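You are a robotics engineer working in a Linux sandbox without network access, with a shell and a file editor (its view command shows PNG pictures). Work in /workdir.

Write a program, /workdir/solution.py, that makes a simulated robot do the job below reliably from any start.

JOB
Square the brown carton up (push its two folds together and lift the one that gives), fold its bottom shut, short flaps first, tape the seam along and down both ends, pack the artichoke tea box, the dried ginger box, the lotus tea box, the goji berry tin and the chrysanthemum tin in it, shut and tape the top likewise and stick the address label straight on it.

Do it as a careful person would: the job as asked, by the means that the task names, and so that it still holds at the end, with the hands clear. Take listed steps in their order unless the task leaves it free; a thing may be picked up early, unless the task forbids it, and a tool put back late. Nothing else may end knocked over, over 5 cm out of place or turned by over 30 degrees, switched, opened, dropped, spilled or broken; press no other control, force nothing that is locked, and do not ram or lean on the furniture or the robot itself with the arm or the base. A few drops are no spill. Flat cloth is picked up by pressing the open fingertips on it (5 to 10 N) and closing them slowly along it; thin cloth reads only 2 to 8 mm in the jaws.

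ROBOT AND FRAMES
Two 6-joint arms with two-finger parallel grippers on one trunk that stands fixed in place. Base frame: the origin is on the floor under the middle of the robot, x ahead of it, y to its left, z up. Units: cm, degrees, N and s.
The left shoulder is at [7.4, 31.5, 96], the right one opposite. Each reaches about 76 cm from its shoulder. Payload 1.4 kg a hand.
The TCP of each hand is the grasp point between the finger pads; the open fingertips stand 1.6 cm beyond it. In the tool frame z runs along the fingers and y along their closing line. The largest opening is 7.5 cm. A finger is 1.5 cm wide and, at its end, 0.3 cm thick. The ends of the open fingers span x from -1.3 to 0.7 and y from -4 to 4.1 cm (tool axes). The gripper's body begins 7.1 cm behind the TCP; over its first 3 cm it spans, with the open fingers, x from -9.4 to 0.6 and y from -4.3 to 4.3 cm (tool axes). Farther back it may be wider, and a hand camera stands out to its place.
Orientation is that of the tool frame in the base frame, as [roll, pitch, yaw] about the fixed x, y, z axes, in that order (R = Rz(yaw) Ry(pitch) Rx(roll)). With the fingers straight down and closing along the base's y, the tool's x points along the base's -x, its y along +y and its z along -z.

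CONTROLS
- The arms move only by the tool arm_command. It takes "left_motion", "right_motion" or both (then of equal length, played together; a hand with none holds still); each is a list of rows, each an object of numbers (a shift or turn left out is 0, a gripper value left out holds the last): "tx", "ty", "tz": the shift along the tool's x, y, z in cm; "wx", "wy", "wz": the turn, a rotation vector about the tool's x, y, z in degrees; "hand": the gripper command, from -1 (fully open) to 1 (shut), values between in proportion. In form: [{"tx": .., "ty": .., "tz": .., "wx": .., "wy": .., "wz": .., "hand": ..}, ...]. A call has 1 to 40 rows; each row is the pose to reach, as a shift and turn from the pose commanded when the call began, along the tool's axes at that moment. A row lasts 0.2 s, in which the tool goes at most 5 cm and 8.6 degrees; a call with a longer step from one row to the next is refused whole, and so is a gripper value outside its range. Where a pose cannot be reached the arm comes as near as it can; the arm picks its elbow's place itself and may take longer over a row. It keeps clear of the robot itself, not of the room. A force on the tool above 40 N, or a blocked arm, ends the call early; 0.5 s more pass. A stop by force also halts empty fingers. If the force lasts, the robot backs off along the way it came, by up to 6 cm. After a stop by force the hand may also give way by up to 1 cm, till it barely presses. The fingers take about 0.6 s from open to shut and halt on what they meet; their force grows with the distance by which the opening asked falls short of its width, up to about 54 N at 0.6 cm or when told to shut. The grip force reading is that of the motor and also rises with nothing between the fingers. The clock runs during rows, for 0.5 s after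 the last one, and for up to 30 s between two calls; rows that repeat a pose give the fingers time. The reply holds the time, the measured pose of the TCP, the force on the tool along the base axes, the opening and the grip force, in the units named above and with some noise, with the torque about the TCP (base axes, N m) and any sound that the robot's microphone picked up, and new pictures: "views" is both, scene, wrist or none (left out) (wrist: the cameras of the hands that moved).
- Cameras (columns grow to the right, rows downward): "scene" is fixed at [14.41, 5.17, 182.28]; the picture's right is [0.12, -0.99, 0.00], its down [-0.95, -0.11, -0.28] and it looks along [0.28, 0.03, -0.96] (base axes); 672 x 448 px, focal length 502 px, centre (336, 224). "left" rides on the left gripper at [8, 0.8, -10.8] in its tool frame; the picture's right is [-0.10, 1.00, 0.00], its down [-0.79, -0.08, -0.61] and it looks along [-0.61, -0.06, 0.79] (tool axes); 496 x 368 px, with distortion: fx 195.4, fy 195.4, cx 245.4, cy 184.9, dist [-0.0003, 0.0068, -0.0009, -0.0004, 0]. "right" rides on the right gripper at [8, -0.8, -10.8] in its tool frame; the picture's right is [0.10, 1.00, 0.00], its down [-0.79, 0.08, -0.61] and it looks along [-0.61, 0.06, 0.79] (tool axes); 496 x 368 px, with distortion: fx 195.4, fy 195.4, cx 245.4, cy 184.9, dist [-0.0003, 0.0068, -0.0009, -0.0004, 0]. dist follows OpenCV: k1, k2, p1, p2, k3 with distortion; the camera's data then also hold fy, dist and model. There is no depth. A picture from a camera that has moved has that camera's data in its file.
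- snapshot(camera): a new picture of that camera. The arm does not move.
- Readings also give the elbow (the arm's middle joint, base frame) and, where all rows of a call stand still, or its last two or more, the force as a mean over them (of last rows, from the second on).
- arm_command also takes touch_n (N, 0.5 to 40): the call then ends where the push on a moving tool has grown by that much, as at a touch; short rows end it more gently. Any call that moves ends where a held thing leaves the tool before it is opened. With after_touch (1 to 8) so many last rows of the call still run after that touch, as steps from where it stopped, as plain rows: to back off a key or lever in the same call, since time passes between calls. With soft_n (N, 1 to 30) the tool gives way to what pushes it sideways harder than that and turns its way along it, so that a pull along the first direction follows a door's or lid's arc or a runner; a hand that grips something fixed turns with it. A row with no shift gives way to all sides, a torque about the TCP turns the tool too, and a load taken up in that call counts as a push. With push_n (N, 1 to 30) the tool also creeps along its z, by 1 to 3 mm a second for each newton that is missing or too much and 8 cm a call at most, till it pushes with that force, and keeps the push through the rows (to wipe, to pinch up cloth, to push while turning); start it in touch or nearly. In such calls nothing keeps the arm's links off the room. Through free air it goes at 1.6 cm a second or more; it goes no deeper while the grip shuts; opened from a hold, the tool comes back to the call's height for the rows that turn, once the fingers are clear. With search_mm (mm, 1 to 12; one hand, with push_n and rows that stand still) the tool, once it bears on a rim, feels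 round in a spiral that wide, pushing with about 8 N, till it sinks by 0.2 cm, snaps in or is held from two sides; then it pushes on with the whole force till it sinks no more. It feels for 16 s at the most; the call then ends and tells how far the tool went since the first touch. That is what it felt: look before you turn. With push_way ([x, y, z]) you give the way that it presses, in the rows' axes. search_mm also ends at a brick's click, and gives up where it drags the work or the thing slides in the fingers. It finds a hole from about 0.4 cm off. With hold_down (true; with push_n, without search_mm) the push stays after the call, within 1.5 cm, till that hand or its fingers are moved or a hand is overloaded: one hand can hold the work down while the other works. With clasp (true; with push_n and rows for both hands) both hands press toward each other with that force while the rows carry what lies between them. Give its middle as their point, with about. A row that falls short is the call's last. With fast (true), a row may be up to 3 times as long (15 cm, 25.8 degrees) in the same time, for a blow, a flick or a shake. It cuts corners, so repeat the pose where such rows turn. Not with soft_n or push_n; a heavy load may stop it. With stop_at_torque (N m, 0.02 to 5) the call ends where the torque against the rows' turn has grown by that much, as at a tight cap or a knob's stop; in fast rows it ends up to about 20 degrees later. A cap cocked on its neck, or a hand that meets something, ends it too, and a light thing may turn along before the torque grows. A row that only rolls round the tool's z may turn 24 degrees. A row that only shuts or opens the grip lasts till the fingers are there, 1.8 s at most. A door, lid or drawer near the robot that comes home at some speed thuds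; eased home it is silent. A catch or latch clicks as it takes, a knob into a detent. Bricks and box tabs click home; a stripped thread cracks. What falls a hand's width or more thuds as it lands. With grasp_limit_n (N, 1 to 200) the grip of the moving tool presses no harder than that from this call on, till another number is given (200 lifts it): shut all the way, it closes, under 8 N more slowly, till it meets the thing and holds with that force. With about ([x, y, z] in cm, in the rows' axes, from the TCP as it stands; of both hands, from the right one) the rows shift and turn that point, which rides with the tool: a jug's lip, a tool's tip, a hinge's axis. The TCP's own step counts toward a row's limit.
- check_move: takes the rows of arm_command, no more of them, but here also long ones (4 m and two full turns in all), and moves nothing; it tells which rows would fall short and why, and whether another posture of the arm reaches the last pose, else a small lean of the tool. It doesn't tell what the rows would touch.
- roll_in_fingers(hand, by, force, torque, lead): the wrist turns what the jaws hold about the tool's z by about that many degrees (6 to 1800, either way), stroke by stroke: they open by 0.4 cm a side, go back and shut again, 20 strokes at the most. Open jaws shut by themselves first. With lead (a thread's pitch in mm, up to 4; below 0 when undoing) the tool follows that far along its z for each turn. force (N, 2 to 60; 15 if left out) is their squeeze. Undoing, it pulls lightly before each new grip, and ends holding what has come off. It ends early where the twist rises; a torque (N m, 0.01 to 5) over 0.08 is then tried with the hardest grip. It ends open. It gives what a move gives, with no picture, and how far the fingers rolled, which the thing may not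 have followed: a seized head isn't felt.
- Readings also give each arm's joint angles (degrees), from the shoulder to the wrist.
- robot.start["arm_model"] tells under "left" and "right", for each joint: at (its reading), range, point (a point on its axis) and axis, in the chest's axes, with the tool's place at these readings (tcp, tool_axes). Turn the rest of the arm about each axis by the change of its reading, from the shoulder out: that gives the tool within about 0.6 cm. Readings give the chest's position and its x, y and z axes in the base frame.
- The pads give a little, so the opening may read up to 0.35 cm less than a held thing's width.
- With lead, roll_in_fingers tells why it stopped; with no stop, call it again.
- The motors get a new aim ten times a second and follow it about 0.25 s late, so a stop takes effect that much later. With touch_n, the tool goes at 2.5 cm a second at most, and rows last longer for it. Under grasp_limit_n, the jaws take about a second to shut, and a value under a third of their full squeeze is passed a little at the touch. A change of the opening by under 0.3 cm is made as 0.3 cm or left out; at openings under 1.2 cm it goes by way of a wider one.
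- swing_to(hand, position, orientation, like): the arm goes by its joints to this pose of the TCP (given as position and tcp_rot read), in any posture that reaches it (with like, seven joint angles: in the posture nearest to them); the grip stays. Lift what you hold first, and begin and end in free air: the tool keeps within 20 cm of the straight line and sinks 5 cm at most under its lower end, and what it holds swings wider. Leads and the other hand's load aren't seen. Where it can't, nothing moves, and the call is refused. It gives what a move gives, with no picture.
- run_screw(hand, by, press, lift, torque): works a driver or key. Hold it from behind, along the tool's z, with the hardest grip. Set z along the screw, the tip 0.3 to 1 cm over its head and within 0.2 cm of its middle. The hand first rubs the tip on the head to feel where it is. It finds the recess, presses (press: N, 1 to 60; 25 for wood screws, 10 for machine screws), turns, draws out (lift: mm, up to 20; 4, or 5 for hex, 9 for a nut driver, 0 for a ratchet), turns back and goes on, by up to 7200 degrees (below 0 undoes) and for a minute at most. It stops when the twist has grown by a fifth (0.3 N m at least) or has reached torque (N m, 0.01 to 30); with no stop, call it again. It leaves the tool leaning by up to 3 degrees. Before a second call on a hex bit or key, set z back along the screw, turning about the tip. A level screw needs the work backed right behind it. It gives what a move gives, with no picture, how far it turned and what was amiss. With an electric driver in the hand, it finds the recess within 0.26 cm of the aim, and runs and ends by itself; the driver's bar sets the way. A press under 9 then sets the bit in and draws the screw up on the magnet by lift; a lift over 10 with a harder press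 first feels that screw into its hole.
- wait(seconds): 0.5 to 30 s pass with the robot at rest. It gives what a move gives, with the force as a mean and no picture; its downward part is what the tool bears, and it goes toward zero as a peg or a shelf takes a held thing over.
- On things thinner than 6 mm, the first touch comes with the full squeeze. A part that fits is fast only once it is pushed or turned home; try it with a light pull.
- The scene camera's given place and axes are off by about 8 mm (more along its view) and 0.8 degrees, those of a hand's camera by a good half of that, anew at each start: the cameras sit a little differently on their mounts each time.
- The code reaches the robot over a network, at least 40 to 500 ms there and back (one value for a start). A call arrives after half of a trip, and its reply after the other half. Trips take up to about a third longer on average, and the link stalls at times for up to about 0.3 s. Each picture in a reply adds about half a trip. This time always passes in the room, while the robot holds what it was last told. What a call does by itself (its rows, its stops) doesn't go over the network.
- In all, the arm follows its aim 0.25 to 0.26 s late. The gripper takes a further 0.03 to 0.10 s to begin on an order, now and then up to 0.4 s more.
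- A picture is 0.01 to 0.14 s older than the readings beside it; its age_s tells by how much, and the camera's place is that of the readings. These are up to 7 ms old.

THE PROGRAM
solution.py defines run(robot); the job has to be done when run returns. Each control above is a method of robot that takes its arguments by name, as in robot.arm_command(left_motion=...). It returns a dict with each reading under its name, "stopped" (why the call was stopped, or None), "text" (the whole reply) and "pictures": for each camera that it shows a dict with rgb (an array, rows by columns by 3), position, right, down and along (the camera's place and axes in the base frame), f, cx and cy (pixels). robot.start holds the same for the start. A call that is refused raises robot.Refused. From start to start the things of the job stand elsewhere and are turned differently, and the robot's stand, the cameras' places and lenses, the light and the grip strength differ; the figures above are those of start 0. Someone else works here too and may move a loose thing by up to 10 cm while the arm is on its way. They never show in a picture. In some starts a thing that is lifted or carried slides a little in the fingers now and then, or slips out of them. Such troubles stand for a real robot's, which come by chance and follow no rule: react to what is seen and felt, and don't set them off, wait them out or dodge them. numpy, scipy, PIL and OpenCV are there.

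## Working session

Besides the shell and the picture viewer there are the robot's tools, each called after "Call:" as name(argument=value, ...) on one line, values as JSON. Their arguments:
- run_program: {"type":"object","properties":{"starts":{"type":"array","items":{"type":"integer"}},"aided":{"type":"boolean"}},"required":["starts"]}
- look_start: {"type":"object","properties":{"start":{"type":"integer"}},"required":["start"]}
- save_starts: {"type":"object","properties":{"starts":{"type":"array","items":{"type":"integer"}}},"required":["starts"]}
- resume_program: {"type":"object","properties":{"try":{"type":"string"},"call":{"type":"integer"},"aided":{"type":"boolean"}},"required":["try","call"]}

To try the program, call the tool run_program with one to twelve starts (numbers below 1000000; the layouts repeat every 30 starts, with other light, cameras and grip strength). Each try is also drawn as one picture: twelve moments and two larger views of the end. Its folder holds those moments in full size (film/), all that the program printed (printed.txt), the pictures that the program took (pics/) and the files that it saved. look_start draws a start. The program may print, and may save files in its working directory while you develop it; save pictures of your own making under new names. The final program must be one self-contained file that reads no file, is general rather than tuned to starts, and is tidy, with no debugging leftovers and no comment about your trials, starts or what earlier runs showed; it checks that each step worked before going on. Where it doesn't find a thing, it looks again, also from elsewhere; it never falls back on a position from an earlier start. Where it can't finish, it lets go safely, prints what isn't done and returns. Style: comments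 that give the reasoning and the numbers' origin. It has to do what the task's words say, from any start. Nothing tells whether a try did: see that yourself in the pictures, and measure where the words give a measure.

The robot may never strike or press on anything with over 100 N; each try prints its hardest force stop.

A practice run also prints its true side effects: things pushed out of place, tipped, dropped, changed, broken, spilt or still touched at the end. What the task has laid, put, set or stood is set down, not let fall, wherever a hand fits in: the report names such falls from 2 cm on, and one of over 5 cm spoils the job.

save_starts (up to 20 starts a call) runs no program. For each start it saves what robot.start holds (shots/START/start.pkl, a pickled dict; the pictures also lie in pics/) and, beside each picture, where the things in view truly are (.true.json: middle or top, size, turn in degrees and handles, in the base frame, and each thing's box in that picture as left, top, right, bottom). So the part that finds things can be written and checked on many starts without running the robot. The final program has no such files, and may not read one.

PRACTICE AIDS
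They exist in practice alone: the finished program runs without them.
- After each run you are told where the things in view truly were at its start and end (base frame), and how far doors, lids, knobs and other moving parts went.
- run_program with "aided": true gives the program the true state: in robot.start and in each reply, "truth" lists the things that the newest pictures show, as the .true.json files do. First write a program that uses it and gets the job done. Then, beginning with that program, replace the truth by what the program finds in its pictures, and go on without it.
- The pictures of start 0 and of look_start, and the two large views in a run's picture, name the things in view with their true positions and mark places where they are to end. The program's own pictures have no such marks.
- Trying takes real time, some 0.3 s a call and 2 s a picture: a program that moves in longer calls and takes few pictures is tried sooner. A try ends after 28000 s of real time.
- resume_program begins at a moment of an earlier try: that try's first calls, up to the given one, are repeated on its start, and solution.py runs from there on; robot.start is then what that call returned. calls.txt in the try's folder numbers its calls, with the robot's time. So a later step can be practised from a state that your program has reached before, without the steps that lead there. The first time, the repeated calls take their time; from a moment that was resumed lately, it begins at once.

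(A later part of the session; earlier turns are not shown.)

```bash
cd /workdir; wc -l src/*.py; grep -n "^def \|^class \|    def " src/g_job.py | head -120
```

```text
     5 src/a_doc.py
   114 src/a_geom.py
   115 src/b_arm.py
   238 src/c_move.py
   170 src/d_things.py
   416 src/e_fit.py
   188 src/e_see.py
    75 src/e_truth.py
   206 src/f_poses.py
   954 src/g_job.py
    57 src/z_dev.py
    13 src/z_run.py
  2551 total
12:class Job:
15:    def __init__(self, robot):
26:    def carton(self):
29:    def steps(self):
43:    def attempt(self, step):
59:    def survey(self):
71:    def take_stock(self):
81:    def see(self, **doubts):
87:    def approach(self, opening=None, scan=(), **goals):
96:    def reach_for(self, name, side, opening, choose_way):
114:    def shift_of(self, name, side, grip):
122:    def seek(self, name):
134:    def viewpoint(self, side, point, normal):
152:    def hold(self, name, side, grip, balls):
160:    def release(self, name, place):
166:    def still_holds(self, name):
172:    def check_held(self, name):
176:    def put_back(self, name):
188:    def draw_back(self, side):
197:    def let_go(self, keep=()):
215:    def give_up(self):
222:    def ease(self, hands, shapes=(), hold=(), without=()):
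234:    def best_place(self, ease, guess, spread=(3, 3, 5), pull=0.03):
245:    def ease_at(self, places, hands, shape, hold=(), without=()):
253:    def ease_to_square(self, floors):
256:    def ease_to_push(self, floors, pitch):
262:    def ease_to_overbend(self, floors):
270:    def square(self):
280:    def drag_into_place(self):
303:    def drag_way(self, start, goal):
312:    def push_folds(self, force):
318:        def both(left, right, shear, push, down=0):
321:        def beside(left, right, *ups):
325:        def tips_at():
328:        def back_off():
362:    def overbend(self, floor, left, right):
369:        def leaning(shear, onward, inward):
387:    def ease_to_work(self, places, upright):
412:    def stand_bottom_up(self):
415:    def stand_upright(self):
418:    def stand_up(self, upright):
448:    def way_up(self, start, end, reach):
451:        def ease(places):
465:    def ease_to_lay(self, start, ends):
475:    def lay_down(self):
499:    def flap(self, wall):
502:    def fold_shut(self):
509:    def pinch(self, side, wall):
516:    def roll(self, side, wall, angle, force=0):
525:    def lag(self, side):
529:    def over_short(self, wall):
532:    def let_short_go(self, wall, rim, angle):
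536:    def crease(self, wall):
547:    def true_up(self):
565:    def trued(self, wall):
570:    def fold_short_flaps(self):
598:    def fold_long_flaps(self):
638:    def turn_down(self, wall, force):
647:    def press_home(self, wall, force):
664:    def way_to_gun(self):
673:    def take_gun(self):
684:    def with_gun(self, y, z, lean, onward=0, down=0, x=0):
689:    def gun_aloft(self, y, lean, up=4):
692:    def roller(self):
695:    def bring_gun(self, opening=None, **goals):
705:    def tape(self):
722:    def check_flaps(self):
729:    def too_low(self):
733:    def press_seam(self):
739:    def tack(self):
761:    def run_gun(self, stations, raised=0):
766:    def brace(self, before, stretch):
771:    def lay_strip(self):
787:    def check_tape(self):
805:    def pack_next(self):
815:    def way_to(self, name, pitch):
832:    def ease_to_reach(self, name, ways, opening):
837:    def way_to_hook(self, name):
845:    def draw_nearer(self, name):
856:    def in_carton(self, name):
860:    def put_in(self, name, slot):
891:    def way_to_label(self):
898:    def take_label(self):
916:    def stick_label(self):
935:    def smooth_label(self):
```

```bash
cd /workdir; sed -n 1,252p src/g_job.py
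```

```text
# ---------------------------------------------------------------- the job

REST = dict(left=Pose([27, 36, 102], tool(-35, 25)), right=Pose([27, -36, 102], tool(35, 25)))
LOOKOUTS = [REST] + [dict(left=Pose([x, y, z], tool(-yaw, pitch)), right=Pose([x, -y, z], tool(yaw, pitch)))
                     for x, y, z, yaw, pitch in ((27, 47, 99, 35, 15), (38, 26, 103, 10, 28))]
SHUT = dict(left=0, right=0)
ATTEMPTS = 5


class Job:
    """Each step starts from what was last seen, so that it can be taken up again after a mishap."""

    def __init__(self, robot):
        self.world = World()
        self.arms = Arms(robot, self.world.obstacles)
        self.eyes = Eyes(robot, self.arms, self.world)
        self.homes, self.fallen = {}, set()  # where each thing was picked up, and those that have slipped out
        self.packed, self.label_grip, self.site = [], None, None
        self.maybe = []  # the other states that the carton may be in if a step goes wrong
        self.flaps_held = self.taped = False
        self.bad_strips = 0

    @property
    def carton(self):
        return self.world.carton

    def steps(self):
        return [('finding the things', self.survey),
                ('squaring the carton', self.square),
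                ('standing it bottom up', self.stand_bottom_up),
                ('folding the bottom shut', self.fold_shut),
                ('taping the bottom', self.tape),
                ('laying it on its side', self.lay_down),
                ('standing it upright', self.stand_upright),
                *[('packing', self.pack_next)] * len(GOODS),
                ('folding the top shut', self.fold_shut),
                ('taping the top', self.tape),
                ('sticking the label on', self.stick_label),
                ('smoothing the label', self.smooth_label)]

    def attempt(self, step):
        for tries in range(ATTEMPTS):
            try:
                if tries:
                    self.let_go(keep=['address label'])  # it would cling to the fingers
                    self.take_stock()
                step()
                self.maybe = []
                return
            except Trouble as trouble:
                note('TROUBLE', trouble); film(self, always=True)  #D
                if tries == ATTEMPTS - 1:
                    raise

    # ------------------------------------------------------------ looking

    def survey(self):
        for poses in LOOKOUTS:
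            self.arms.travel(SHUT, **poses)
            before = self.eyes.save()
            missing = self.eyes.survey()
            note('missing', missing)  #D
            if not missing:
                for name in ('carton', *LOOSE): show_look(self, name)  #D
                return
            self.eyes.restore(before)
        raise Trouble('cannot find the ' + ', '.join(missing))

    def take_stock(self):
        if self.carton:
            for poses in LOOKOUTS:
                self.arms.travel(SHUT, **poses)
                found = self.eyes.look_at_carton(others=self.maybe, scan=() if self.carton.lying or self.taped else OUT, within=18)
                show_look(self, 'carton')  #D
                if found:
                    return
            raise Trouble('cannot find the carton')

    def see(self, **doubts):
        found = self.eyes.look_at_carton(**doubts)
        show_look(self, 'carton')  #D
        if not found:
            raise Trouble('the carton is not as expected')

    def approach(self, opening=None, scan=(), **goals):
        """Go to poses near the carton and look at it from there."""
        place = self.carton.place
        self.arms.travel(opening, **goals)
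        self.see(scan=scan)
        far, round_ = place.gap(self.carton.place)
        if far > 3 or round_ > 12:
            raise Trouble('the carton has moved')

    def reach_for(self, name, side, opening, choose_way):
        """Bring the open fingers round a thing, again if it has been moved meanwhile.
        The way there, in the thing's axes, starts where the hand looks at it and ends in the grip. Gives the grip."""
        arms = self.arms
        for _ in range(5):
            *lead, grip = choose_way()
            arms.travel({side: opening}, **{side: self.world.places[name] @ lead[0]})
            if self.shift_of(name, side, grip) < 2:
                place = self.world.places[name]
                arms.try_move(**{side: [place @ pose for pose in (*lead[1:], grip)]}, speed=7, rest=1)
                show(self, 'round', name)  #D
                # Between the fingers it may hardly show; then the grip will tell.
                if arms.tip(side)[2] < (place @ grip @ TIP)[2] + 1.5 and not self.shift_of(name, side, grip) > 1.5:
                    return grip
                arms.try_move(**{side: [place @ pose for pose in lead[::-1]]}, speed=10)
            self.seek(name)
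        raise Trouble('the %s does not stay in place' % name)

    def shift_of(self, name, side, grip):
        """How far a thing is from where it was last seen, with 6 degrees as 1 cm; NaN if it does not show."""
        before = self.world.places[name]
        found = self.eyes.look_at(name, 'scene', side)
        show_look(self, name)  #D
        far, round_ = (before @ grip).gap(self.world.places[name] @ grip)
        return max(far, round_ / 6) if found else math.nan

    def seek(self, name):
        """A good may also have fallen into the carton."""
        for poses in LOOKOUTS + [dict(left=self.carton.rim @ packing(slot, OVER_FLAPS)) for slot in SLOTS['box'][:2] if name in GOODS]:
            self.arms.travel(**poses)
            found = self.eyes.look_at(name, *CAMERAS, within=100)
            show_look(self, name)  #D
            if found and self.in_carton(name):
                raise Trouble('the %s has fallen into the carton' % name)
            if found:
                return
        raise Trouble('cannot find the ' + name)

    def viewpoint(self, side, point, normal):
        """A comfortable pose from which a hand's camera looks squarely at a point, past its fingers."""
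        arms, mount = self.arms, self.eyes.mount[side]
        poses, merits = [], []
        for _ in range(500):
            way = unit(normal + 0.5 * Z + arms.dice.normal(0, 0.4, 3))
            eye = point + arms.dice.uniform(17, 28) * way
            R = tool(heading(point - eye) + arms.dice.uniform(-45, 45), arms.dice.uniform(0, 55), arms.dice.uniform(-15, 15))
            pose = Pose(eye - R @ mount.p, R)
            across, down, ahead = (pose @ mount).inv() @ point
            if abs(across) < 0.9 * ahead and -0.65 * ahead < down < 0.5 * abs(across) - 0.2 * ahead:
                poses.append(pose)
                merits.append(2.5 * way @ normal - pose.gap(arms.goal[side])[0] / 150)
        eases = arms.ease(side, poses, self.world.obstacles(), hand_balls(arms.width(side)))
        return poses[int(np.argmax(np.minimum(eases, 2.5) + merits))]

    # ------------------------------------------------------------ holding and letting go

    def hold(self, name, side, grip, balls):
        place, home = self.world.places[name], self.homes.get(name)
        if not home or home.gap(place)[0] > 3 and name not in self.fallen:  # where someone else has put it, it belongs
            self.homes[name] = place
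        self.world.places[name], self.world.holder[name] = grip.inv(), side
        self.eyes.doubt(name, SLIDE, anew=True)
        self.arms.held[side] = np.c_[grip.inv() @ balls[:, :3], balls[:, 3]]

    def release(self, name, place):
        side = self.world.holder.pop(name)
        self.world.places[name] = place
        self.eyes.doubt(name, on_table(1, 8 * (name not in TINS)), anew=True)
        self.arms.load[side], self.arms.held[side] = None, np.zeros((0, 4))

    def still_holds(self, name):
        if self.arms.width(self.world.holder[name]) < GRIPPED[name] - 1:
            self.release(name, self.homes[name])
            self.fallen.add(name)
        return name in self.world.holder

    def check_held(self, name):
        if not self.still_holds(name):
            raise Trouble('the %s has slipped out' % name)

    def put_back(self, name):
        arms, side = self.arms, self.world.holder[name]
        home = self.homes[name] @ self.world.places[name].inv()
        arms.travel(**{side: home + 8 * Z})
        arms.try_move(**{side: [home + 2.5 * Z, home]}, speed=7)
        self.release(name, self.homes[name])
        arms.try_move(**{side: home}, speed=4)
        arms.grip(side, min(GRIPPED[name] + 2.6, 7.5), grasp_limit_n=200)
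        arms.try_move(**{side: home + 9 * Z}, speed=12)
        self.eyes.look_at(name, 'scene', side)
        show_look(self, name)  #D

    def draw_back(self, side):
        """Out of touch: along the fingers and up, as far as there is room for that."""
        arms, pose = self.arms, self.arms.pose(side)
        if min(block.gap(arms.balls(side, pose)[0, 4:]) for block in self.world.obstacles()) < 2:
            backs = (0,) if side in self.world.holder.values() else (3.5, 0)
            ways = [[pose @ Pose(-back * Z) + rise * Z for rise in (0.5, up)] for up in (6, 3) for back in backs]
            eases = arms.ease(side, [way[-1] for way in ways], self.world.room(), arms.hand(side))
            arms.try_move(**{side: ways[int(np.argmax(np.minimum(eases, 0.5)))]}, speed=8)

    def let_go(self, keep=()):
        """Draw both hands back from whatever they touch, and put back what they hold."""
        arms, holder = self.arms, self.world.holder
        self.flaps_held = False
        if self.carton and not self.taped:  # folded flaps spring back by two fifths, and the long ones hold the short ones down
            pinned = self.flap('near') > 36
            for wall in OUT:
                rest = SPRUNG if wall in ('near', 'far') else 90 if pinned else 66
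                self.carton.set_flaps(min(self.flap(wall), rest), wall)
        held = [name for name in sorted(set(holder) - set(keep)) if self.still_holds(name)]
        for side in SIDES:
            if side not in holder.values() and 0.1 < arms.width(side) < 1:
                arms.try_move(**{side: arms.pose(side)}, opening={side: 2}, rest=2)
            self.draw_back(side)
        for name in held:
            self.put_back(name)
        arms.travel(SHUT, **REST)

    def give_up(self):
        for _ in range(3):
            with contextlib.suppress(Trouble):
                return self.let_go()

    # ------------------------------------------------------------ where to work

    def ease(self, hands, shapes=(), hold=(), without=()):
        """How comfortable each of some plans is, in cm: the least gap between the room and the hands'
        poses, the carton's shapes or (on the table) the points in hold. hands: (side, balls, poses of each plan)."""
        blocks = self.world.room(without)
        eases = [self.arms.ease(side, [p for plan in plans for p in plan], blocks, balls).reshape(len(plans), -1).min(1)
                 for side, balls, plans in hands]
        if len(shapes):
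            eases += [block.gap(np.array(shapes)) for block in blocks]
        if len(hold):
            eases.append(self.world.from_edge(np.array(hold)).min(1))
        return np.min(eases, axis=0)

    def best_place(self, ease, guess, spread=(3, 3, 5), pull=0.03):
        """A random search, ever finer, for a place that is comfortable (3 cm is plenty) and near the guess."""
        guess = best = vec(*guess.p[:2], yaw_of(guess))
        for scale, count in ((2, 100), (1, 40), (0.6, 30), (0.35, 30), (0.2, 20)):
            tries = np.vstack([best, best + self.arms.dice.normal(0, scale, (count, 3)) * spread])
            eases = np.minimum(ease([spot(*t) for t in tries]), 3)
            pick = np.argmax(eases - pull * np.linalg.norm((tries - guess) * [1, 1, 0.4], axis=1))
            best = tries[pick]
        note('place', f1(best), 'ease %.1f' % eases[pick])  #D
        return spot(*best), eases[pick]

    def ease_at(self, places, hands, shape, hold=(), without=()):
        """The same for work whose poses, shape and footing are given in the axes of its place."""
        return self.ease([(side, balls, [[place @ p for p in poses] for place in places]) for side, balls, poses in hands],
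                         [np.c_[place @ shape[:, :3], shape[:, 3]] for place in places],
                         [place @ np.array(hold) for place in places] if len(hold) else (), without)

    # ------------------------------------------------------------ squaring
```

```bash
cd /workdir; sed -n 660,954p src/g_job.py
```

```text
        return force

    # ------------------------------------------------------------ taping

    def way_to_gun(self):
        """If it lies close to something, the hand comes a little askew, which the gun follows as the fingers shut."""
        skews = np.array(list(itertools.product((0, -1, 1), repeat=3)))
        ways = [[Pose(GUN_GRIP.p + (0, 0.7 * aside, up), turn(14 * yaw * Z) @ turn(10 * lean * X) @ GUN_GRIP.R) for up in (9, 4.5, 0)]
                for aside, yaw, lean in skews]
        eases = self.ease_to_reach('tape gun', ways, 5)
        note('grasp gun', skews[np.argmax(np.minimum(eases, 0.8) - 0.05 * abs(skews) @ (1, 1, 3))], 'ease %.1f, %.1f' % (eases[0], eases.max()))  #D
        return ways[int(np.argmax(np.minimum(eases, 0.8) - 0.05 * abs(skews) @ (1, 1, 3)))]

    def take_gun(self):
        arms = self.arms
        self.reach_for('tape gun', 'left', 5, self.way_to_gun)
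        if abs(arms.grip('left', 0, grasp_limit_n=200) - GRIPPED['tape gun']) > 0.5:
            arms.grip('left', 5)
            raise Trouble('the tape gun is not between the fingers')
        self.hold('tape gun', 'left', GUN_GRIP, GUN_BALLS)
        arms.load['left'] = GUN_WEIGHT * Z, GUN_GRIP.inv() @ GUN_BALANCE
        self.eyes.doubt('left arm', (0, 0.7, 0.7, 0.7, 0.3, 0.3))  # the load bends the arm beyond what the motors feel
        arms.move(left=arms.goal['left'] + 9 * Z, speed=10)

    def with_gun(self, y, z, lean, onward=0, down=0, x=0):
        """The left hand's pose for a place of the roller, however the gun sits in the fingers."""
        gun, x = self.world.places['tape gun'], x + SIDESTEPS[self.bad_strips % len(SIDESTEPS)]
        return self.carton.rim @ (gun_over(x, y, z, lean) @ gun.inv()).pushing((0, onward, -down), gun.p)

    def gun_aloft(self, y, lean, up=4):
        return self.carton.rim @ aloft(self.carton.rim.inv() @ self.with_gun(y, TOP + up, lean))

    def roller(self):
        return self.carton.rim.inv() @ self.eyes.place('tape gun').p

    def bring_gun(self, opening=None, **goals):
        was = self.world.places['tape gun']
        self.approach(opening, **goals)
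        self.check_held('tape gun')
        found = self.eyes.look_at_held('tape gun', was)
        show_look(self, 'tape gun')  #D
        far, round_ = (self.world.places['tape gun'] @ GUN_GRIP).gap(Pose())
        if not found or far > 3 or round_ > 15:
            raise Trouble('the tape gun has slid in the fingers')

    def tape(self):
        """A short piece holds the flaps, so that the right hand can get out of the way of the whole strip."""
        if not self.flaps_held and not self.taped:
            self.fold_shut()
        if self.flaps_held or not self.check_tape():
            if not self.flaps_held:
                self.press_seam()
            self.take_gun()
            if self.flaps_held:
                self.tack()
            self.lay_strip()
            self.put_back('tape gun')
            if not self.check_tape():
                self.bad_strips += 1
                raise Trouble('the tape does not cover the seam and both ends')
        self.bad_strips = 0

    def check_flaps(self):
        """The long flaps come up together, and the pictures may show it of only one."""
        self.taped = min(self.flap('near'), self.flap('far')) > 72
        self.carton.set_flaps(90, *OUT)
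        if not self.taped:
            raise Trouble('the tape does not hold the flaps')

    def too_low(self):
        """By how much the roller is lower than the joints tell; for when it bears on the top."""
        return np.clip(self.roller()[2] - TOP, -1, 2)

    def press_seam(self):
        """Under too little tape the flaps gape, and stay as they are put. Tape takes only if both lie flat."""
        self.arms.travel(SHUT, left=self.carton.rim @ holding_long(6), right=REST['right'])
        dab = ((2.8, 0), (0, 0), (0, 11), (0, 11), (0, 0), (2.8, 0))
        self.arms.move(left=[self.carton.rim @ holding_long(up, force, x) for x in (-1.3, 1.3) for up, force in dab], speed=6)

    def tack(self):
        """The 7 cm that hold the flaps give two or three rips."""
        arms = self.arms
        if 'right' in arms.adrift:
            raise Trouble('the right hand has let the flaps go')
        self.bring_gun(left=self.gun_aloft(2, 15))
        for step in SIDESTEPS:
            gun, rips = functools.partial(self.with_gun, x=0.5 + step), arms.rips  # the push bends the arm toward the robot
            arms.try_move(left=[gun(2, TOP + 3, 15), gun(2, TOP + 0.2, 15), gun(2, TOP + 0.5, 15, 0, 5)], speed=(8, 4, 4), rest=2)
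            top = TOP + self.too_low()
            arms.try_move(left=[gun(9, top, 18, 1, 5), gun(9.4, top + 1, 18), gun(9.4, top + 13, 20), self.gun_aloft(6, 25)],
                          speed=(4, 4, 8, 14))  # the tape tears on the blade once 12 cm hang free
            self.check_held('tape gun')
            if arms.rips > rips + 1 or 'right' in arms.adrift:
                break
            note('TACK AGAIN')  #D
            arms.move(left=self.gun_aloft(2, 15))
        arms.move(right=[self.carton.rim @ pressing('far') + up * Z for up in (0, 5)], speed=5)
        self.flaps_held = False
        self.see(scan=['near', 'far'])
        self.check_flaps()

    def run_gun(self, stations, raised=0):
        poses = [self.with_gun(y, z + raised, lean, onward, down, x) for x, y, z, lean, onward, down, _ in stations]
        last = [self.gun_aloft(6, 25)] * (stations is TAPE_LEFT)
        return self.arms.try_move(left=poses + last, speed=[station[-1] for station in stations] + [16] * len(last))

    def brace(self, before, stretch):
        way = [bracing(before), bracing(before, 1.5)] if before else []
        way += [bracing(stretch, 1.2), bracing(stretch, -0.3), bracing(stretch, 0, 10)]
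        self.arms.move(right=[self.carton.rim @ pose for pose in way], speed=7)

    def lay_strip(self):
        """The first two stretches end with the roller on the top, which then bears the gun."""
        arms, before, raised = self.arms, None, 0
        self.bring_gun(dict(right=0), left=self.gun_aloft(-3, 12), right=self.carton.rim @ bracing('right', 3))
        for stretch, stations in dict(right=TAPE_RIGHT, top=TAPE_TOP, left=TAPE_LEFT).items():
            self.brace(before, stretch)
            done, before = self.run_gun(stations, raised), stretch
            show(self, 'ran ' + stretch, f1(self.roller()))  #D
            self.check_held('tape gun')
            _, y, z = self.roller()
            if not done or z < TOP - 1.8 or y < stations[-1][1] - 1.2 and stretch != 'left':  # it may catch on a corner
                arms.try_move(left=[arms.pose('left') + 12 * Z, self.gun_aloft(0, 20, 6)], speed=10)  # tears the tape off
                raise Trouble('the roller has left its way')
            raised = self.too_low()
        arms.move(right=[self.carton.rim @ bracing('left', up) for up in (0, 3)], speed=8)

    def check_tape(self):
        """In turn each hand looks at its end wall; the scene camera sees the top past one or the other."""
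        top, tails = np.array([(x, y, CARD / 2) for x in (-0.8, 0.8) for y in range(-10, 11, 2)]), []
        seam = np.full(len(top), np.nan)
        for side in ('right', 'left'):
            wall, rim = OUT[side] * (LONG / 2 + CARD), self.carton.rim
            self.approach(SHUT, ['near', 'far'], **{**REST, side: self.viewpoint(side, rim @ (wall - 2 * Z), rim.R @ OUT[side])})
            self.check_flaps()
            rim = self.carton.rim
            aside, tail = rim.R @ (4.8 * X), wall + [(x, 0, -z) for x in (-0.6, 0.6) for z in (1, 2, 3)]
            seam = np.fmax(seam, self.eyes.tint(rim @ top, aside, Z))
            tails.append(self.eyes.tint(rim @ tail, aside, rim.R @ OUT[side]))
            note('  tail', side, digits(self.eyes.tint(rim @ (wall + [(0, 0, -z) for z in np.arange(0.5, 8, 0.5)]), aside, rim.R @ OUT[side])))  #D
        note('tape', *map(digits, (seam, *tails[::-1])))  #D
        return all((tint < 0.1).mean() < 0.15 for tint in (seam, *tails))  # tape gives 0.3, and half of that where it glares

    # ------------------------------------------------------------ packing

    def pack_next(self):
        """The nearest first, as the hand reaches over its place for the others."""
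        shoulder, self.taped = self.arms.chain['left'].points[0], False
        name = min((name for name in GOODS if name not in self.packed), key=lambda name: norm(self.world.places[name].p - shoulder))
        if not self.in_carton(name):
            self.put_in(name, SLOTS['box' if GOODS[name] is BOX else 'tin'][sum(GOODS[other] is GOODS[name] for other in self.packed)])
        self.packed.append(name)
        if len(self.packed) == len(GOODS):  # from here on they are hidden
            self.world.places = {name: place for name, place in self.world.places.items() if name not in GOODS}

    def way_to(self, name, pitch):
        """Across a box or a tin, from the easiest side. Far out the hand comes a little askew, which
        the box follows as the fingers shut, and leans toward it. Farther still, it is drawn nearer first."""
        place, size, chain = self.world.places[name], GOODS[name], self.arms.chain['left']
        yaws = np.add.outer((0, 180), (-20, -10, 0, 10, 20)).ravel() if size is BOX else range(0, 360, 15)
        ways = np.array([(yaw, lean) for yaw in yaws for lean in range(-20, 21, 5)])
        upright = Pose(R=tool(0, pitch)) @ Pose(PAD * (pitch == 0) * X)
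        steps = [upright @ Pose(-7 * Z) + 3 * Z, upright + 4.5 * Z, upright]  # the camera looks along the fingers
        leads = [[Pose(GRIP_UP * Z, turn(yaw * Z) @ turn(lean * X)) @ step for step in steps] for yaw, lean in ways]
        eases = self.ease_to_reach(name, [lead + [lead[-1] + 7 * Z] for lead in leads], size[1] + 1.6)
        pick = int(np.argmax(np.minimum(eases, 1.5) - 0.04 * abs(ways[:, 1]) - 0.015 * abs(wrap(ways[:, 0], 180)) * (size is BOX)))
        note('grasp', name, ways[pick], 'ease %.1f' % eases[pick])  #D
        if chain.solve([place @ pose for pose in leads[pick]])[:, 2].min() > chain.low[2] + 3:  # the elbow still has some bend
            return leads[pick]
        self.draw_nearer(name)
        return self.way_to(name, pitch)

    def ease_to_reach(self, name, ways, opening):
        poses = [self.world.places[name] @ pose for way in ways for pose in way]
        blocks = self.world.room(without=[name]) + list(self.carton.plates().values())
        return self.arms.ease('left', poses, blocks, hand_balls(opening)).reshape(len(ways), -1).min(1)

    def way_to_hook(self, name):
        place = self.world.places[name]
        away = Pose(R=place.R.T @ turn(heading(place.p - self.arms.chain['left'].points[0]) * Z))
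        ways = [[away @ hooking(pitch, spin, *step) for step in ((5, 8), (0, 3.5), (0, 0), (DRAWN, 0))] for pitch in (45, 50, 55, 60) for spin in (90, -90)]
        eases = self.ease_to_reach(name, ways, 0)
        note('hook', name, eases.round(1))  #D
        return ways[int(np.argmax(np.minimum(eases, 1)))][:3]

    def draw_nearer(self, name):
        hook = self.reach_for(name, 'left', 0, lambda: self.way_to_hook(name))
        place = self.world.places[name]
        pull = DRAWN * unit((self.arms.chain['left'].points[0] - place.p) * (1, 1, 0))
        self.arms.try_move(left=[place @ hook + shift for shift in (pull, 0.9 * pull, 0.9 * pull + 5 * Z)], speed=6)
        show(self, 'drawn', name)  #D
        self.world.places[name] = place + 0.9 * pull
        self.seek(name)
        if (self.world.places[name].p - place.p) @ pull < DRAWN ** 2 / 3:
            raise Trouble('the %s is out of reach' % name)

    def in_carton(self, name):
        x, y, z = self.carton.rim.inv() @ self.world.places[name].p
        return name in GOODS and abs(x) < WIDE / 2 and abs(y) < LONG / 2 and z < 0

    def put_in(self, name, slot):
        arms = self.arms
        arms.travel(right=REST['right'])
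        grip = self.reach_for(name, 'left', 7.2, lambda: self.way_to(name, slot[2]))
        width = arms.grip('left', 0, grasp_limit_n=12)
        if not 3.6 < width < 6.2:
            arms.grip('left', 7.2, grasp_limit_n=200)
            raise Trouble('the %s is not between the fingers' % name)
        show(self, 'grip', name)  #D
        self.hold(name, 'left', grip, beads(*np.outer((-1, 1), X) * (GOODS[name][0] - GRIPPED[name]) / 2, 2.9, 2))
        arms.try_move(left=arms.goal['left'] + 7 * Z, speed=10)
        self.check_held(name)
        self.approach(left=self.carton.rim @ packing(slot, OVER_FLAPS))
        self.check_held(name)
        rim = self.carton.rim
        arms.try_move(left=[rim @ packing(slot, up) for up in (OVER_FLAPS - 1, 11, 5)], speed=10)
        film(self); show(self, 'in', name)  #D
        arms.try_move(left=rim @ packing(slot, -0.4), speed=5, rest=1)
        show(self, 'set', name)  #D
        set_down = arms.width('left') > GRIPPED[name] - 1
        self.release(name, rim @ Pose([slot[0], slot[1], FLOOR + BOX[2] / 2], turn(90 * Z)))
        arms.grip('left', max(arms.width('left'), GRIPPED[name]) + 0.8, grasp_limit_n=200)
        arms.try_move(left=[rim @ packing(slot, up) for up in (5, 11, OVER_FLAPS)], speed=12)
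        seen_inside = self.eyes.look_at(name, 'scene', 'left', within=5) and self.in_carton(name)
        show_look(self, name); show(self, 'out', name)  #D
        if not set_down and not seen_inside:  # it is dark in there, so the fingers' word is enough
            self.seek(name)
            raise Trouble('the %s has slipped out' % name)

    # ------------------------------------------------------------ the label

    def way_to_label(self):
        blocks = self.world.room(without=['address label', 'label feeder']) + list(self.carton.plates().values())
        poses = [self.world.places['address label'] @ (grip + shift) for grip in LABEL_GRIPS for shift in (0 * X, -4 * X, 8 * Z - 4 * X)]
        eases = self.arms.ease('right', poses, blocks, hand_balls(3)).reshape(-1, 3).min(1)
        note('grasp label', int(np.argmax(np.minimum(eases, 1.5))), 'ease %.1f' % eases.max())  #D
        return [LABEL_GRIPS[int(np.argmax(np.minimum(eases, 1.5)))] - back * X for back in (4.5, 2, 0)]

    def take_label(self):
        arms, name = self.arms, 'address label'
        arms.travel(left=REST['left'])
        grip = self.label_grip = self.reach_for(name, 'right', 3.5, self.way_to_label)
        label = self.world.places[name]
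        arms.grip('right', 0)
        show(self, 'label', name)  #D
        arms.try_move(right=[label @ (grip + shift) for shift in ((-0.5, 0, 1.5), (-2, 0, 5), (-4, 0, 9))], speed=5)
        self.hold(name, 'right', tilted(grip, 102), np.vstack([beads((-4, y, 0), (4.5, y, 0), 2, 3) for y in (-2, 2)]))  # it droops by 12 degrees
        self.eyes.doubt(name, (0.5, 0.5, 0.5, 8, 0, 3))
        show(self, 'peeled', name)  #D
        self.eyes.take('scene', 'right')
        bare = self.eyes.shows('dark', label @ np.array([(x, y, 0) for x in (1, 3, 5) for y in (-2.5, 0, 2.5)]), Z)
        note('feeder', bare.round(1))  #D
        if (bare > 0.5).sum() < 3 <= (bare < 0.5).sum():
            self.release(name, label)
            raise Trouble('the label is still on the feeder')

    def stick_label(self):
        """The label clings to the lower finger, so the left hand holds it down while that one draws out."""
        arms, name = self.arms, 'address label'
        if name not in self.world.holder:
            self.take_label()
        grip = self.label_grip
        self.approach(dict(left=0), left=self.carton.rim @ smoothing(9, 0, 7), right=self.carton.rim @ labelling(grip, 10))
        rim = self.carton.rim
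        show(self, 'over', name)  #D
        arms.try_move(right=[rim @ labelling(grip, up) for up in (4, 2, 1, 0)], speed=5)
        film(self, 'scene', 'left'); show(self, 'down', name)  #D
        arms.try_move(left=[rim @ smoothing(3, 0, 3), rim @ smoothing(3, 0), rim @ smoothing(3, 0, 0, 6)], speed=6, rest=2)
        show(self, 'held', name)  #D
        arms.try_move(right=rim @ labelling(grip, 0.5), opening=dict(right=1.2), rest=2)
        arms.try_move(right=[rim @ Pose(shift) @ labelling(grip, 0.5) for shift in ((0, -3, 0.2), (0, -6, 1.5), (0, -8, 6))], speed=4)
        self.release(name, rim @ LABEL_PLACE)
        arms.try_move(left=[rim @ smoothing(3, 0), rim @ smoothing(3, 0, 4)], speed=8)
        film(self, 'scene', 'left', 'right'); show(self, 'free', name)  #D

    def smooth_label(self):
        """By dabs: a rubbing fingertip would drag the carton along."""
        arms, name = self.arms, 'address label'
        rim = self.carton.rim
        arms.travel(SHUT, left=rim @ smoothing(3, 0, 5), right=REST['right'])
        arms.move(left=[rim @ smoothing(*dab, up, force) for dab in DABS for up, force in ((1.2, 0), (0, 6), (0, 6), (1.2, 0))], speed=8)
        show(self, 'smoothed', name)  #D
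        arms.move(left=rim @ smoothing(0, 0, 8))
        for left in (REST['left'], self.viewpoint('left', rim @ LABEL_PLACE.p, Z)):  # a resting arm may hide it from the scene camera
            self.approach(left=left, right=REST['right'])
            self.world.places[name] = self.carton.rim @ LABEL_PLACE
            found = self.eyes.look_at(name, *CAMERAS, within=5)
            show_look(self, name)  #D
            if found:
                break
        arms.travel(**REST)
        off, crooked = (self.carton.rim @ LABEL_PLACE).gap(self.world.places[name])
        note('label off %.1f crooked %.1f' % (off, crooked), found)  #D
        if not found or off > 3 or crooked > 8:
            raise Trouble('the label does not lie straight on the carton')
```

```bash
cd /workdir; cat tmp/sol.py; sed -n 1,238p src/c_move.py
```

```text
"""LOADER (exec it; do not overwrite): builds src (or $SOL) as module S, exports its names; dat(run), state(run,step), job_at(run,step)"""
import os; os.environ["OMP_NUM_THREADS"]=os.environ["OPENBLAS_NUM_THREADS"]="1"
import sys,json,glob,importlib.util,subprocess,atexit,shutil,types
_d='/workdir/tmp/fk/v%d'%os.getpid(); os.makedirs(_d,exist_ok=True); os.chdir(_d); atexit.register(shutil.rmtree,_d,True)
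if 'SOL' not in os.environ: subprocess.run('OUT=%s/sol.py /workdir/mk.sh %s'%(_d,os.environ.get('EXTRA','/dev/null')),shell=True)
_sp=importlib.util.spec_from_file_location('sol',os.environ.get('SOL',_d+'/sol.py')); S=importlib.util.module_from_spec(_sp); _sp.loader.exec_module(S)
globals().update({k:v for k,v in vars(S).items() if not k.startswith('__')})
def dat(run): return [json.loads(l) for l in open('/workdir/runs/%s/dat.jsonl'%run)]
def state(run,step): return open_state([d for d in dat(run) if d.get('step')==step][-1]['state'])
def job_at(run,step): return resumed_job(types.SimpleNamespace(),state(run,step))


# ---------------------------------------------------------------- moving the arms

STIFFNESS = vec(80, 80, 80, 10, 10, 10)  # N m per radian, from how far the tool gives under a known force
ROW_S = 0.2
CLEAR, APART = 3, 7  # gaps kept on the way: to things, and between the arms (the robot itself halts at 5)


class Trouble(Exception):
    """A step has not worked."""


def other(side):
    return 'right' if side == 'left' else 'left'


class Arms:
    """Moves the arms to poses in the base frame. The joints are soft, so the pose sent (the
    aim) lies beyond the pose wanted (the goal) by what the push and the load will bend them."""

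    def __init__(self, robot, obstacles):
        self.robot, self.obstacles, self.reply = robot, obstacles, robot.start
        self.chain = {s: Chain(robot.start, s) for s in SIDES}
        self.fault = {s: np.zeros(6) for s in SIDES}  # what the joints' readings are off by; the cameras find it
        self.read = {s: self.reading(s) for s in SIDES}
        self.goal, self.aim = dict(self.read), dict(self.read)
        self.adrift = set()  # arms whose aim the robot has changed on its own
        self.load = dict.fromkeys(SIDES)  # a weight as an upward force, and its point in the tool frame
        self.held = dict.fromkeys(SIDES, np.zeros((0, 4)))  # balls in the tool frame
        self.rips = 0  # how often the microphone has heard tape come off the roll
        self.dice = np.random.default_rng(0)

    def call(self, control, **args):
        try:
            self.reply = getattr(self.robot, control)(**args)
        except self.robot.Refused as refusal:
            raise Trouble('the robot has refused a move: %s' % refusal)
        self.read = {s: self.reading(s) for s in SIDES}
        self.rips += len(re.findall(r'\brip\b', self.reply['text']))
        trace(self, control, self.reply)  #D
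        return self.reply

    def reading(self, side):
        angles = self.reply[side + '_tcp_rot']
        return Pose(self.reply[side + '_position'], Rotation.from_euler('xyz', angles, degrees=True).as_matrix())

    def pose(self, side):
        """Where the tool truly is."""
        chain, q = self.chain[side], np.array(self.reply[side + '_joint angles'])[JOINTS]
        read, true = chain.poses([q, q + self.fault[side]])
        return true @ read.inv() @ self.read[side]

    def tip(self, side):
        return self.pose(side) @ TIP

    def width(self, side):
        return self.reply[side + '_width']

    def hand(self, side):
        return np.vstack([hand_balls(self.width(side)), self.held[side]])

    def balls(self, side, pose):
        return self.chain[side].body(self.chain[side].solve([pose]), self.hand(side))

    def aims(self, side, goals):
        chain, aims = self.chain[side], []
        for goal, q in zip(goals, chain.solve(goals)):
            now, bend = chain.pose(q), -self.fault[side]
            for force, at in filter(None, (goal.push, self.load[side])):
                points, axes = chain.links(q)
                bend = bend + np.degrees(np.cross(axes, (now @ at - points) / 100) @ force / STIFFNESS)
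            aims.append(chain.pose(q + bend) @ now.inv() @ goal)
        return aims

    def move(self, **args):
        if not self.try_move(**args):
            raise Trouble('an arm was held up')

    def try_move(self, speed=20, spin=40, opening=None, late=False, rest=0, **args):
        """Straight lines through the poses given as left= and right= (cm/s and degrees/s, for all or for each), then so
        many rows of rest. The fingers take their opening at once, or late. Tells whether the arms went all the way."""
        goals = {s: args.pop(s) for s in SIDES if s in args}
        goals = {s: [g] if isinstance(g, Pose) else g for s, g in goals.items()}
        ways = {s: self.aims(s, g) for s, g in goals.items()}
        rows = {s: [self.aim[s]] for s in ways}
        for k, (pace, rate, _) in enumerate(np.broadcast(speed, spin, range(max(map(len, ways.values()))))):
            legs = {s: (rows[s][-1], way[min(k, len(way) - 1)]) for s, way in ways.items()}
            far, round_ = np.max([a.gap(b) for a, b in legs.values()], axis=0)
            count = max(1, math.ceil(max(far / pace, round_ / rate) / ROW_S - 1e-6))
            for s, (a, b) in legs.items():
                rows[s] += [a.toward(b, (i + 1) / count) for i in range(count)]
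        rows = {s: r[1:] + r[-1:] * rest for s, r in rows.items()}
        count = len(next(iter(rows.values())))
        for first in range(0, count, 40):
            part = {s: r[first:first + 40] for s, r in rows.items()}
            reply = self.call('arm_command', **{s + '_motion': [self.row(s, pose, None if late and k < count - 3 else opening)
                                                                for k, pose in enumerate(part[s], first)] for s in part}, **args)
            self.goal.update({s: goals[s][-1] for s in part})
            self.aim.update({s: part[s][-1] for s in part})
            if reply['stopped'] or 'out of reach' in reply['text']:
                for s in SIDES if reply['stopped'] else part:
                    self.lose_aim(s, part.get(s), reply)
                return False
        return True

    def lose_aim(self, side, rows, reply):
        """After a stop the robot keeps both tools where they are; after a row out of reach, it aims about at that row."""
        short = re.search(r'out of reach[^\n]*?row (\d+)', reply['text'])
        self.goal[side] = self.pose(side)
        if short and not reply['stopped']:
            self.aim[side] = rows[min(max(int(short[1]) - 2, 0), len(rows) - 1)]
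        else:
            self.aim[side], = self.aims(side, [self.goal[side]])
        self.adrift.add(side)

    def row(self, side, pose, opening):
        step = self.aim[side].inv() @ pose
        row = dict(zip(('tx', 'ty', 'tz', 'wx', 'wy', 'wz'), map(float, np.r_[step.p, turn_of(step.R)].round(4))))
        if opening and side in opening:
            row['hand'] = float(np.clip(1 - 2 * opening[side] / 7.5, -1, 1))
        return row

    def grip(self, side, opening, **args):
        """Under a force limit the fingers creep, so this waits till they are there or stand still."""
        for _ in range(5):
            before = self.width(side)
            self.try_move(**{side: self.goal[side]}, opening={side: opening}, rest=2, **args)
            if min(abs(self.width(side) - before) - 0.1, abs(self.width(side) - opening) - 0.5) < 0:
                break
        return self.width(side)

    def wait(self, seconds):
        self.call('wait', seconds=seconds)

    def regain_aim(self, side):
        """Rows count from the robot's aim; swing_to sets that outright. Only in free air."""
        aim, = self.aims(side, [self.goal[side]])
        with contextlib.suppress(Trouble):
            if not self.call('swing_to', hand=side, position=aim.p.tolist(), like=self.reply[side + '_joint angles'],
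                             orientation=Rotation.from_matrix(aim.R).as_euler('xyz', degrees=True).tolist())['stopped']:
                self.aim[side] = aim
                self.adrift.discard(side)
                return
        self.goal[side] = self.pose(side)
        self.aim[side], = self.aims(side, [self.goal[side]])

    def travel(self, opening=None, **goals):
        """Through free air to these poses, round whatever is in the way; both arms at once where they can.
        The fingers move only at the end, lest they shut on something in passing."""
        for _ in range(3):
            for side in sorted(self.adrift & set(goals)):
                self.regain_aim(side)
            blocks = self.obstacles()
            if len(goals) == 2 and self.together(goals, blocks, opening) or self.in_turn(goals, blocks, opening):
                astray = {s for s in goals if self.pose(s).gap(goals[s])[0] > 2.5}  # they come to rest within 1.5 cm of a true aim
                note('ASTRAY', astray) if astray else DEV.update(rest=max(DEV.get('rest', 0), *[self.pose(s).gap(goals[s])[0] for s in goals]))  #D
                if not astray:
                    return
                self.adrift |= astray
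            else:  # off what it has met, or in from the end of its reach
                met = self.reply['stopped']
                if met and 'left the tool' in met:
                    raise Trouble('a thing has slipped out of the fingers')
                for side in sorted(self.adrift & set(goals)):
                    pose = self.pose(side)
                    self.try_move(**{side: pose + (2 * Z if met else 4 * unit(self.chain[side].points[1] - pose.p))}, speed=8)
        raise Trouble('an arm cannot get where it has to go')

    def in_turn(self, goals, blocks, opening):
        order = sorted(goals, key=lambda s: -gap_between(self.balls(s, goals[s]), self.balls(other(s), self.goal[other(s)]))[0])
        return all(self.follow({s: self.route(s, goals[s], blocks, self.balls(other(s), self.goal[other(s)]))}, opening) for s in order)

    def together(self, goals, blocks, opening):
        routes = {s: self.route(s, goals[s], blocks, None) for s in SIDES}
        count = max(rows[-1] for _, rows, _ in routes.values())
        left, right = (self.chain[s].body(resample(*routes[s][:2], count), self.hand(s)) for s in SIDES)
        gaps = gap_between(left, right)
        return gaps.min() > min(APART, gaps[0], gaps[-1]) - 0.5 and self.follow(routes, opening)

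    def follow(self, routes, opening):
        count = max(rows[-1] for _, rows, _ in routes.values())
        ways = {s: self.chain[s].poses(resample(Q, rows, count))[1:-1] + [goal] for s, (Q, rows, goal) in routes.items()}
        return self.try_move(**ways, speed=24, spin=42, opening=opening, late=True)

    def route(self, side, goal, blocks, other_arm):
        """The way on which the joints turn evenly if that is free, else the best of many ways
        over two points in between. Gives postures, the rows it takes to get to each, and the goal."""
        chain, start = self.chain[side], self.goal[side]
        ends = chain.solve([start, goal])
        best = np.linspace(*ends, 4)
        cost, = self.shortfall(side, best[None], blocks, other_arm)
        for spread in (6, 10, 14, 5, 3):
            if cost <= 0:
                break
            shifts = self.dice.normal(0, spread / 2, (40, 2, 3)) + [0, 0, 0.7 * spread]
            if spread > 5:
                bases = [start.toward(goal, share) for pair in self.dice.uniform(0, 0.35, (40, 2)) for share in (pair[0], 1 - pair[1])]
            else:
                bases, shifts = chain.poses(best[1:3]) * 40, shifts - [0, 0, 0.5 * spread]
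            vias = chain.solve([base + shift for base, shift in zip(bases, shifts.reshape(-1, 3))])
            vias = np.clip(vias, chain.low + [4, 4, 10, 4, 4, 4], chain.high - 4).reshape(40, 2, 6)
            ways = np.concatenate([np.tile(ends[0], (40, 1, 1)), vias, np.tile(ends[1], (40, 1, 1))], 1)
            costs = self.shortfall(side, ways, blocks, other_arm)
            pick = np.argmin(costs + 1e-4 * np.linalg.norm(np.diff(ways, axis=1), axis=2).sum(1))
            if costs[pick] < cost:
                best, cost = ways[pick], costs[pick]
        if cost > 0: note('route', side, 'short by %.1f' % cost)  #D
        Q = np.vstack([np.linspace(a, b, 12, endpoint=False) for a, b in zip(best, best[1:])] + [ends[1:]])
        poses = chain.poses(Q)
        steps = [a.gap(b) for a, b in zip(poses, poses[1:])]
        return Q, np.cumsum([0] + [max(far / 4.2, round_ / 7.6, 1e-6) for far, round_ in steps]), goal

    def shortfall(self, side, ways, blocks, other_arm):
        """By how much each way comes too near to anything. Near its ends it may be as near as they are."""
        shares = np.linspace(0, 1, 9, endpoint=False)[:, None]
        Q = (ways[:, :-1, None] * (1 - shares) + ways[:, 1:, None] * shares).reshape(len(ways), -1, 6)
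        Q = np.concatenate([Q, ways[:, -1:]], 1)
        balls = self.chain[side].body(Q.reshape(-1, 6), self.hand(side))[:, 4:]
        gaps = [block.gap(balls) - CLEAR for block in blocks]
        if other_arm is not None:
            gaps.append(gap_between(balls, other_arm) - APART)
        gaps = np.reshape(gaps, (-1, *Q.shape[:2]))
        places = balls[:, :, :3].mean(1).reshape(*Q.shape[:2], 3)
        wanted = np.minimum(0, np.minimum(*(gaps[..., k, None] + 0.1 * np.linalg.norm(places - places[:, k, None], axis=2) for k in (0, -1))))
        return np.maximum(wanted - 0.4 - gaps, 0).max((0, 2))

    def ease(self, side, poses, blocks, hand):
        """How comfortable poses are: the gap to things in cm, or less if a joint is near its end (8 degrees count 1 cm)."""
        chain = self.chain[side]
        Q = chain.solve(poses)
        balls = chain.body(Q, hand)[:, 4:]
        return np.min([chain.margin(Q) / 8] + [block.gap(balls) for block in blocks], axis=0)


def resample(Q, rows, count):
    at = np.linspace(0, rows[-1], max(2, math.ceil(count) + 1))
    return np.column_stack([np.interp(at, rows, q) for q in Q.T])
```

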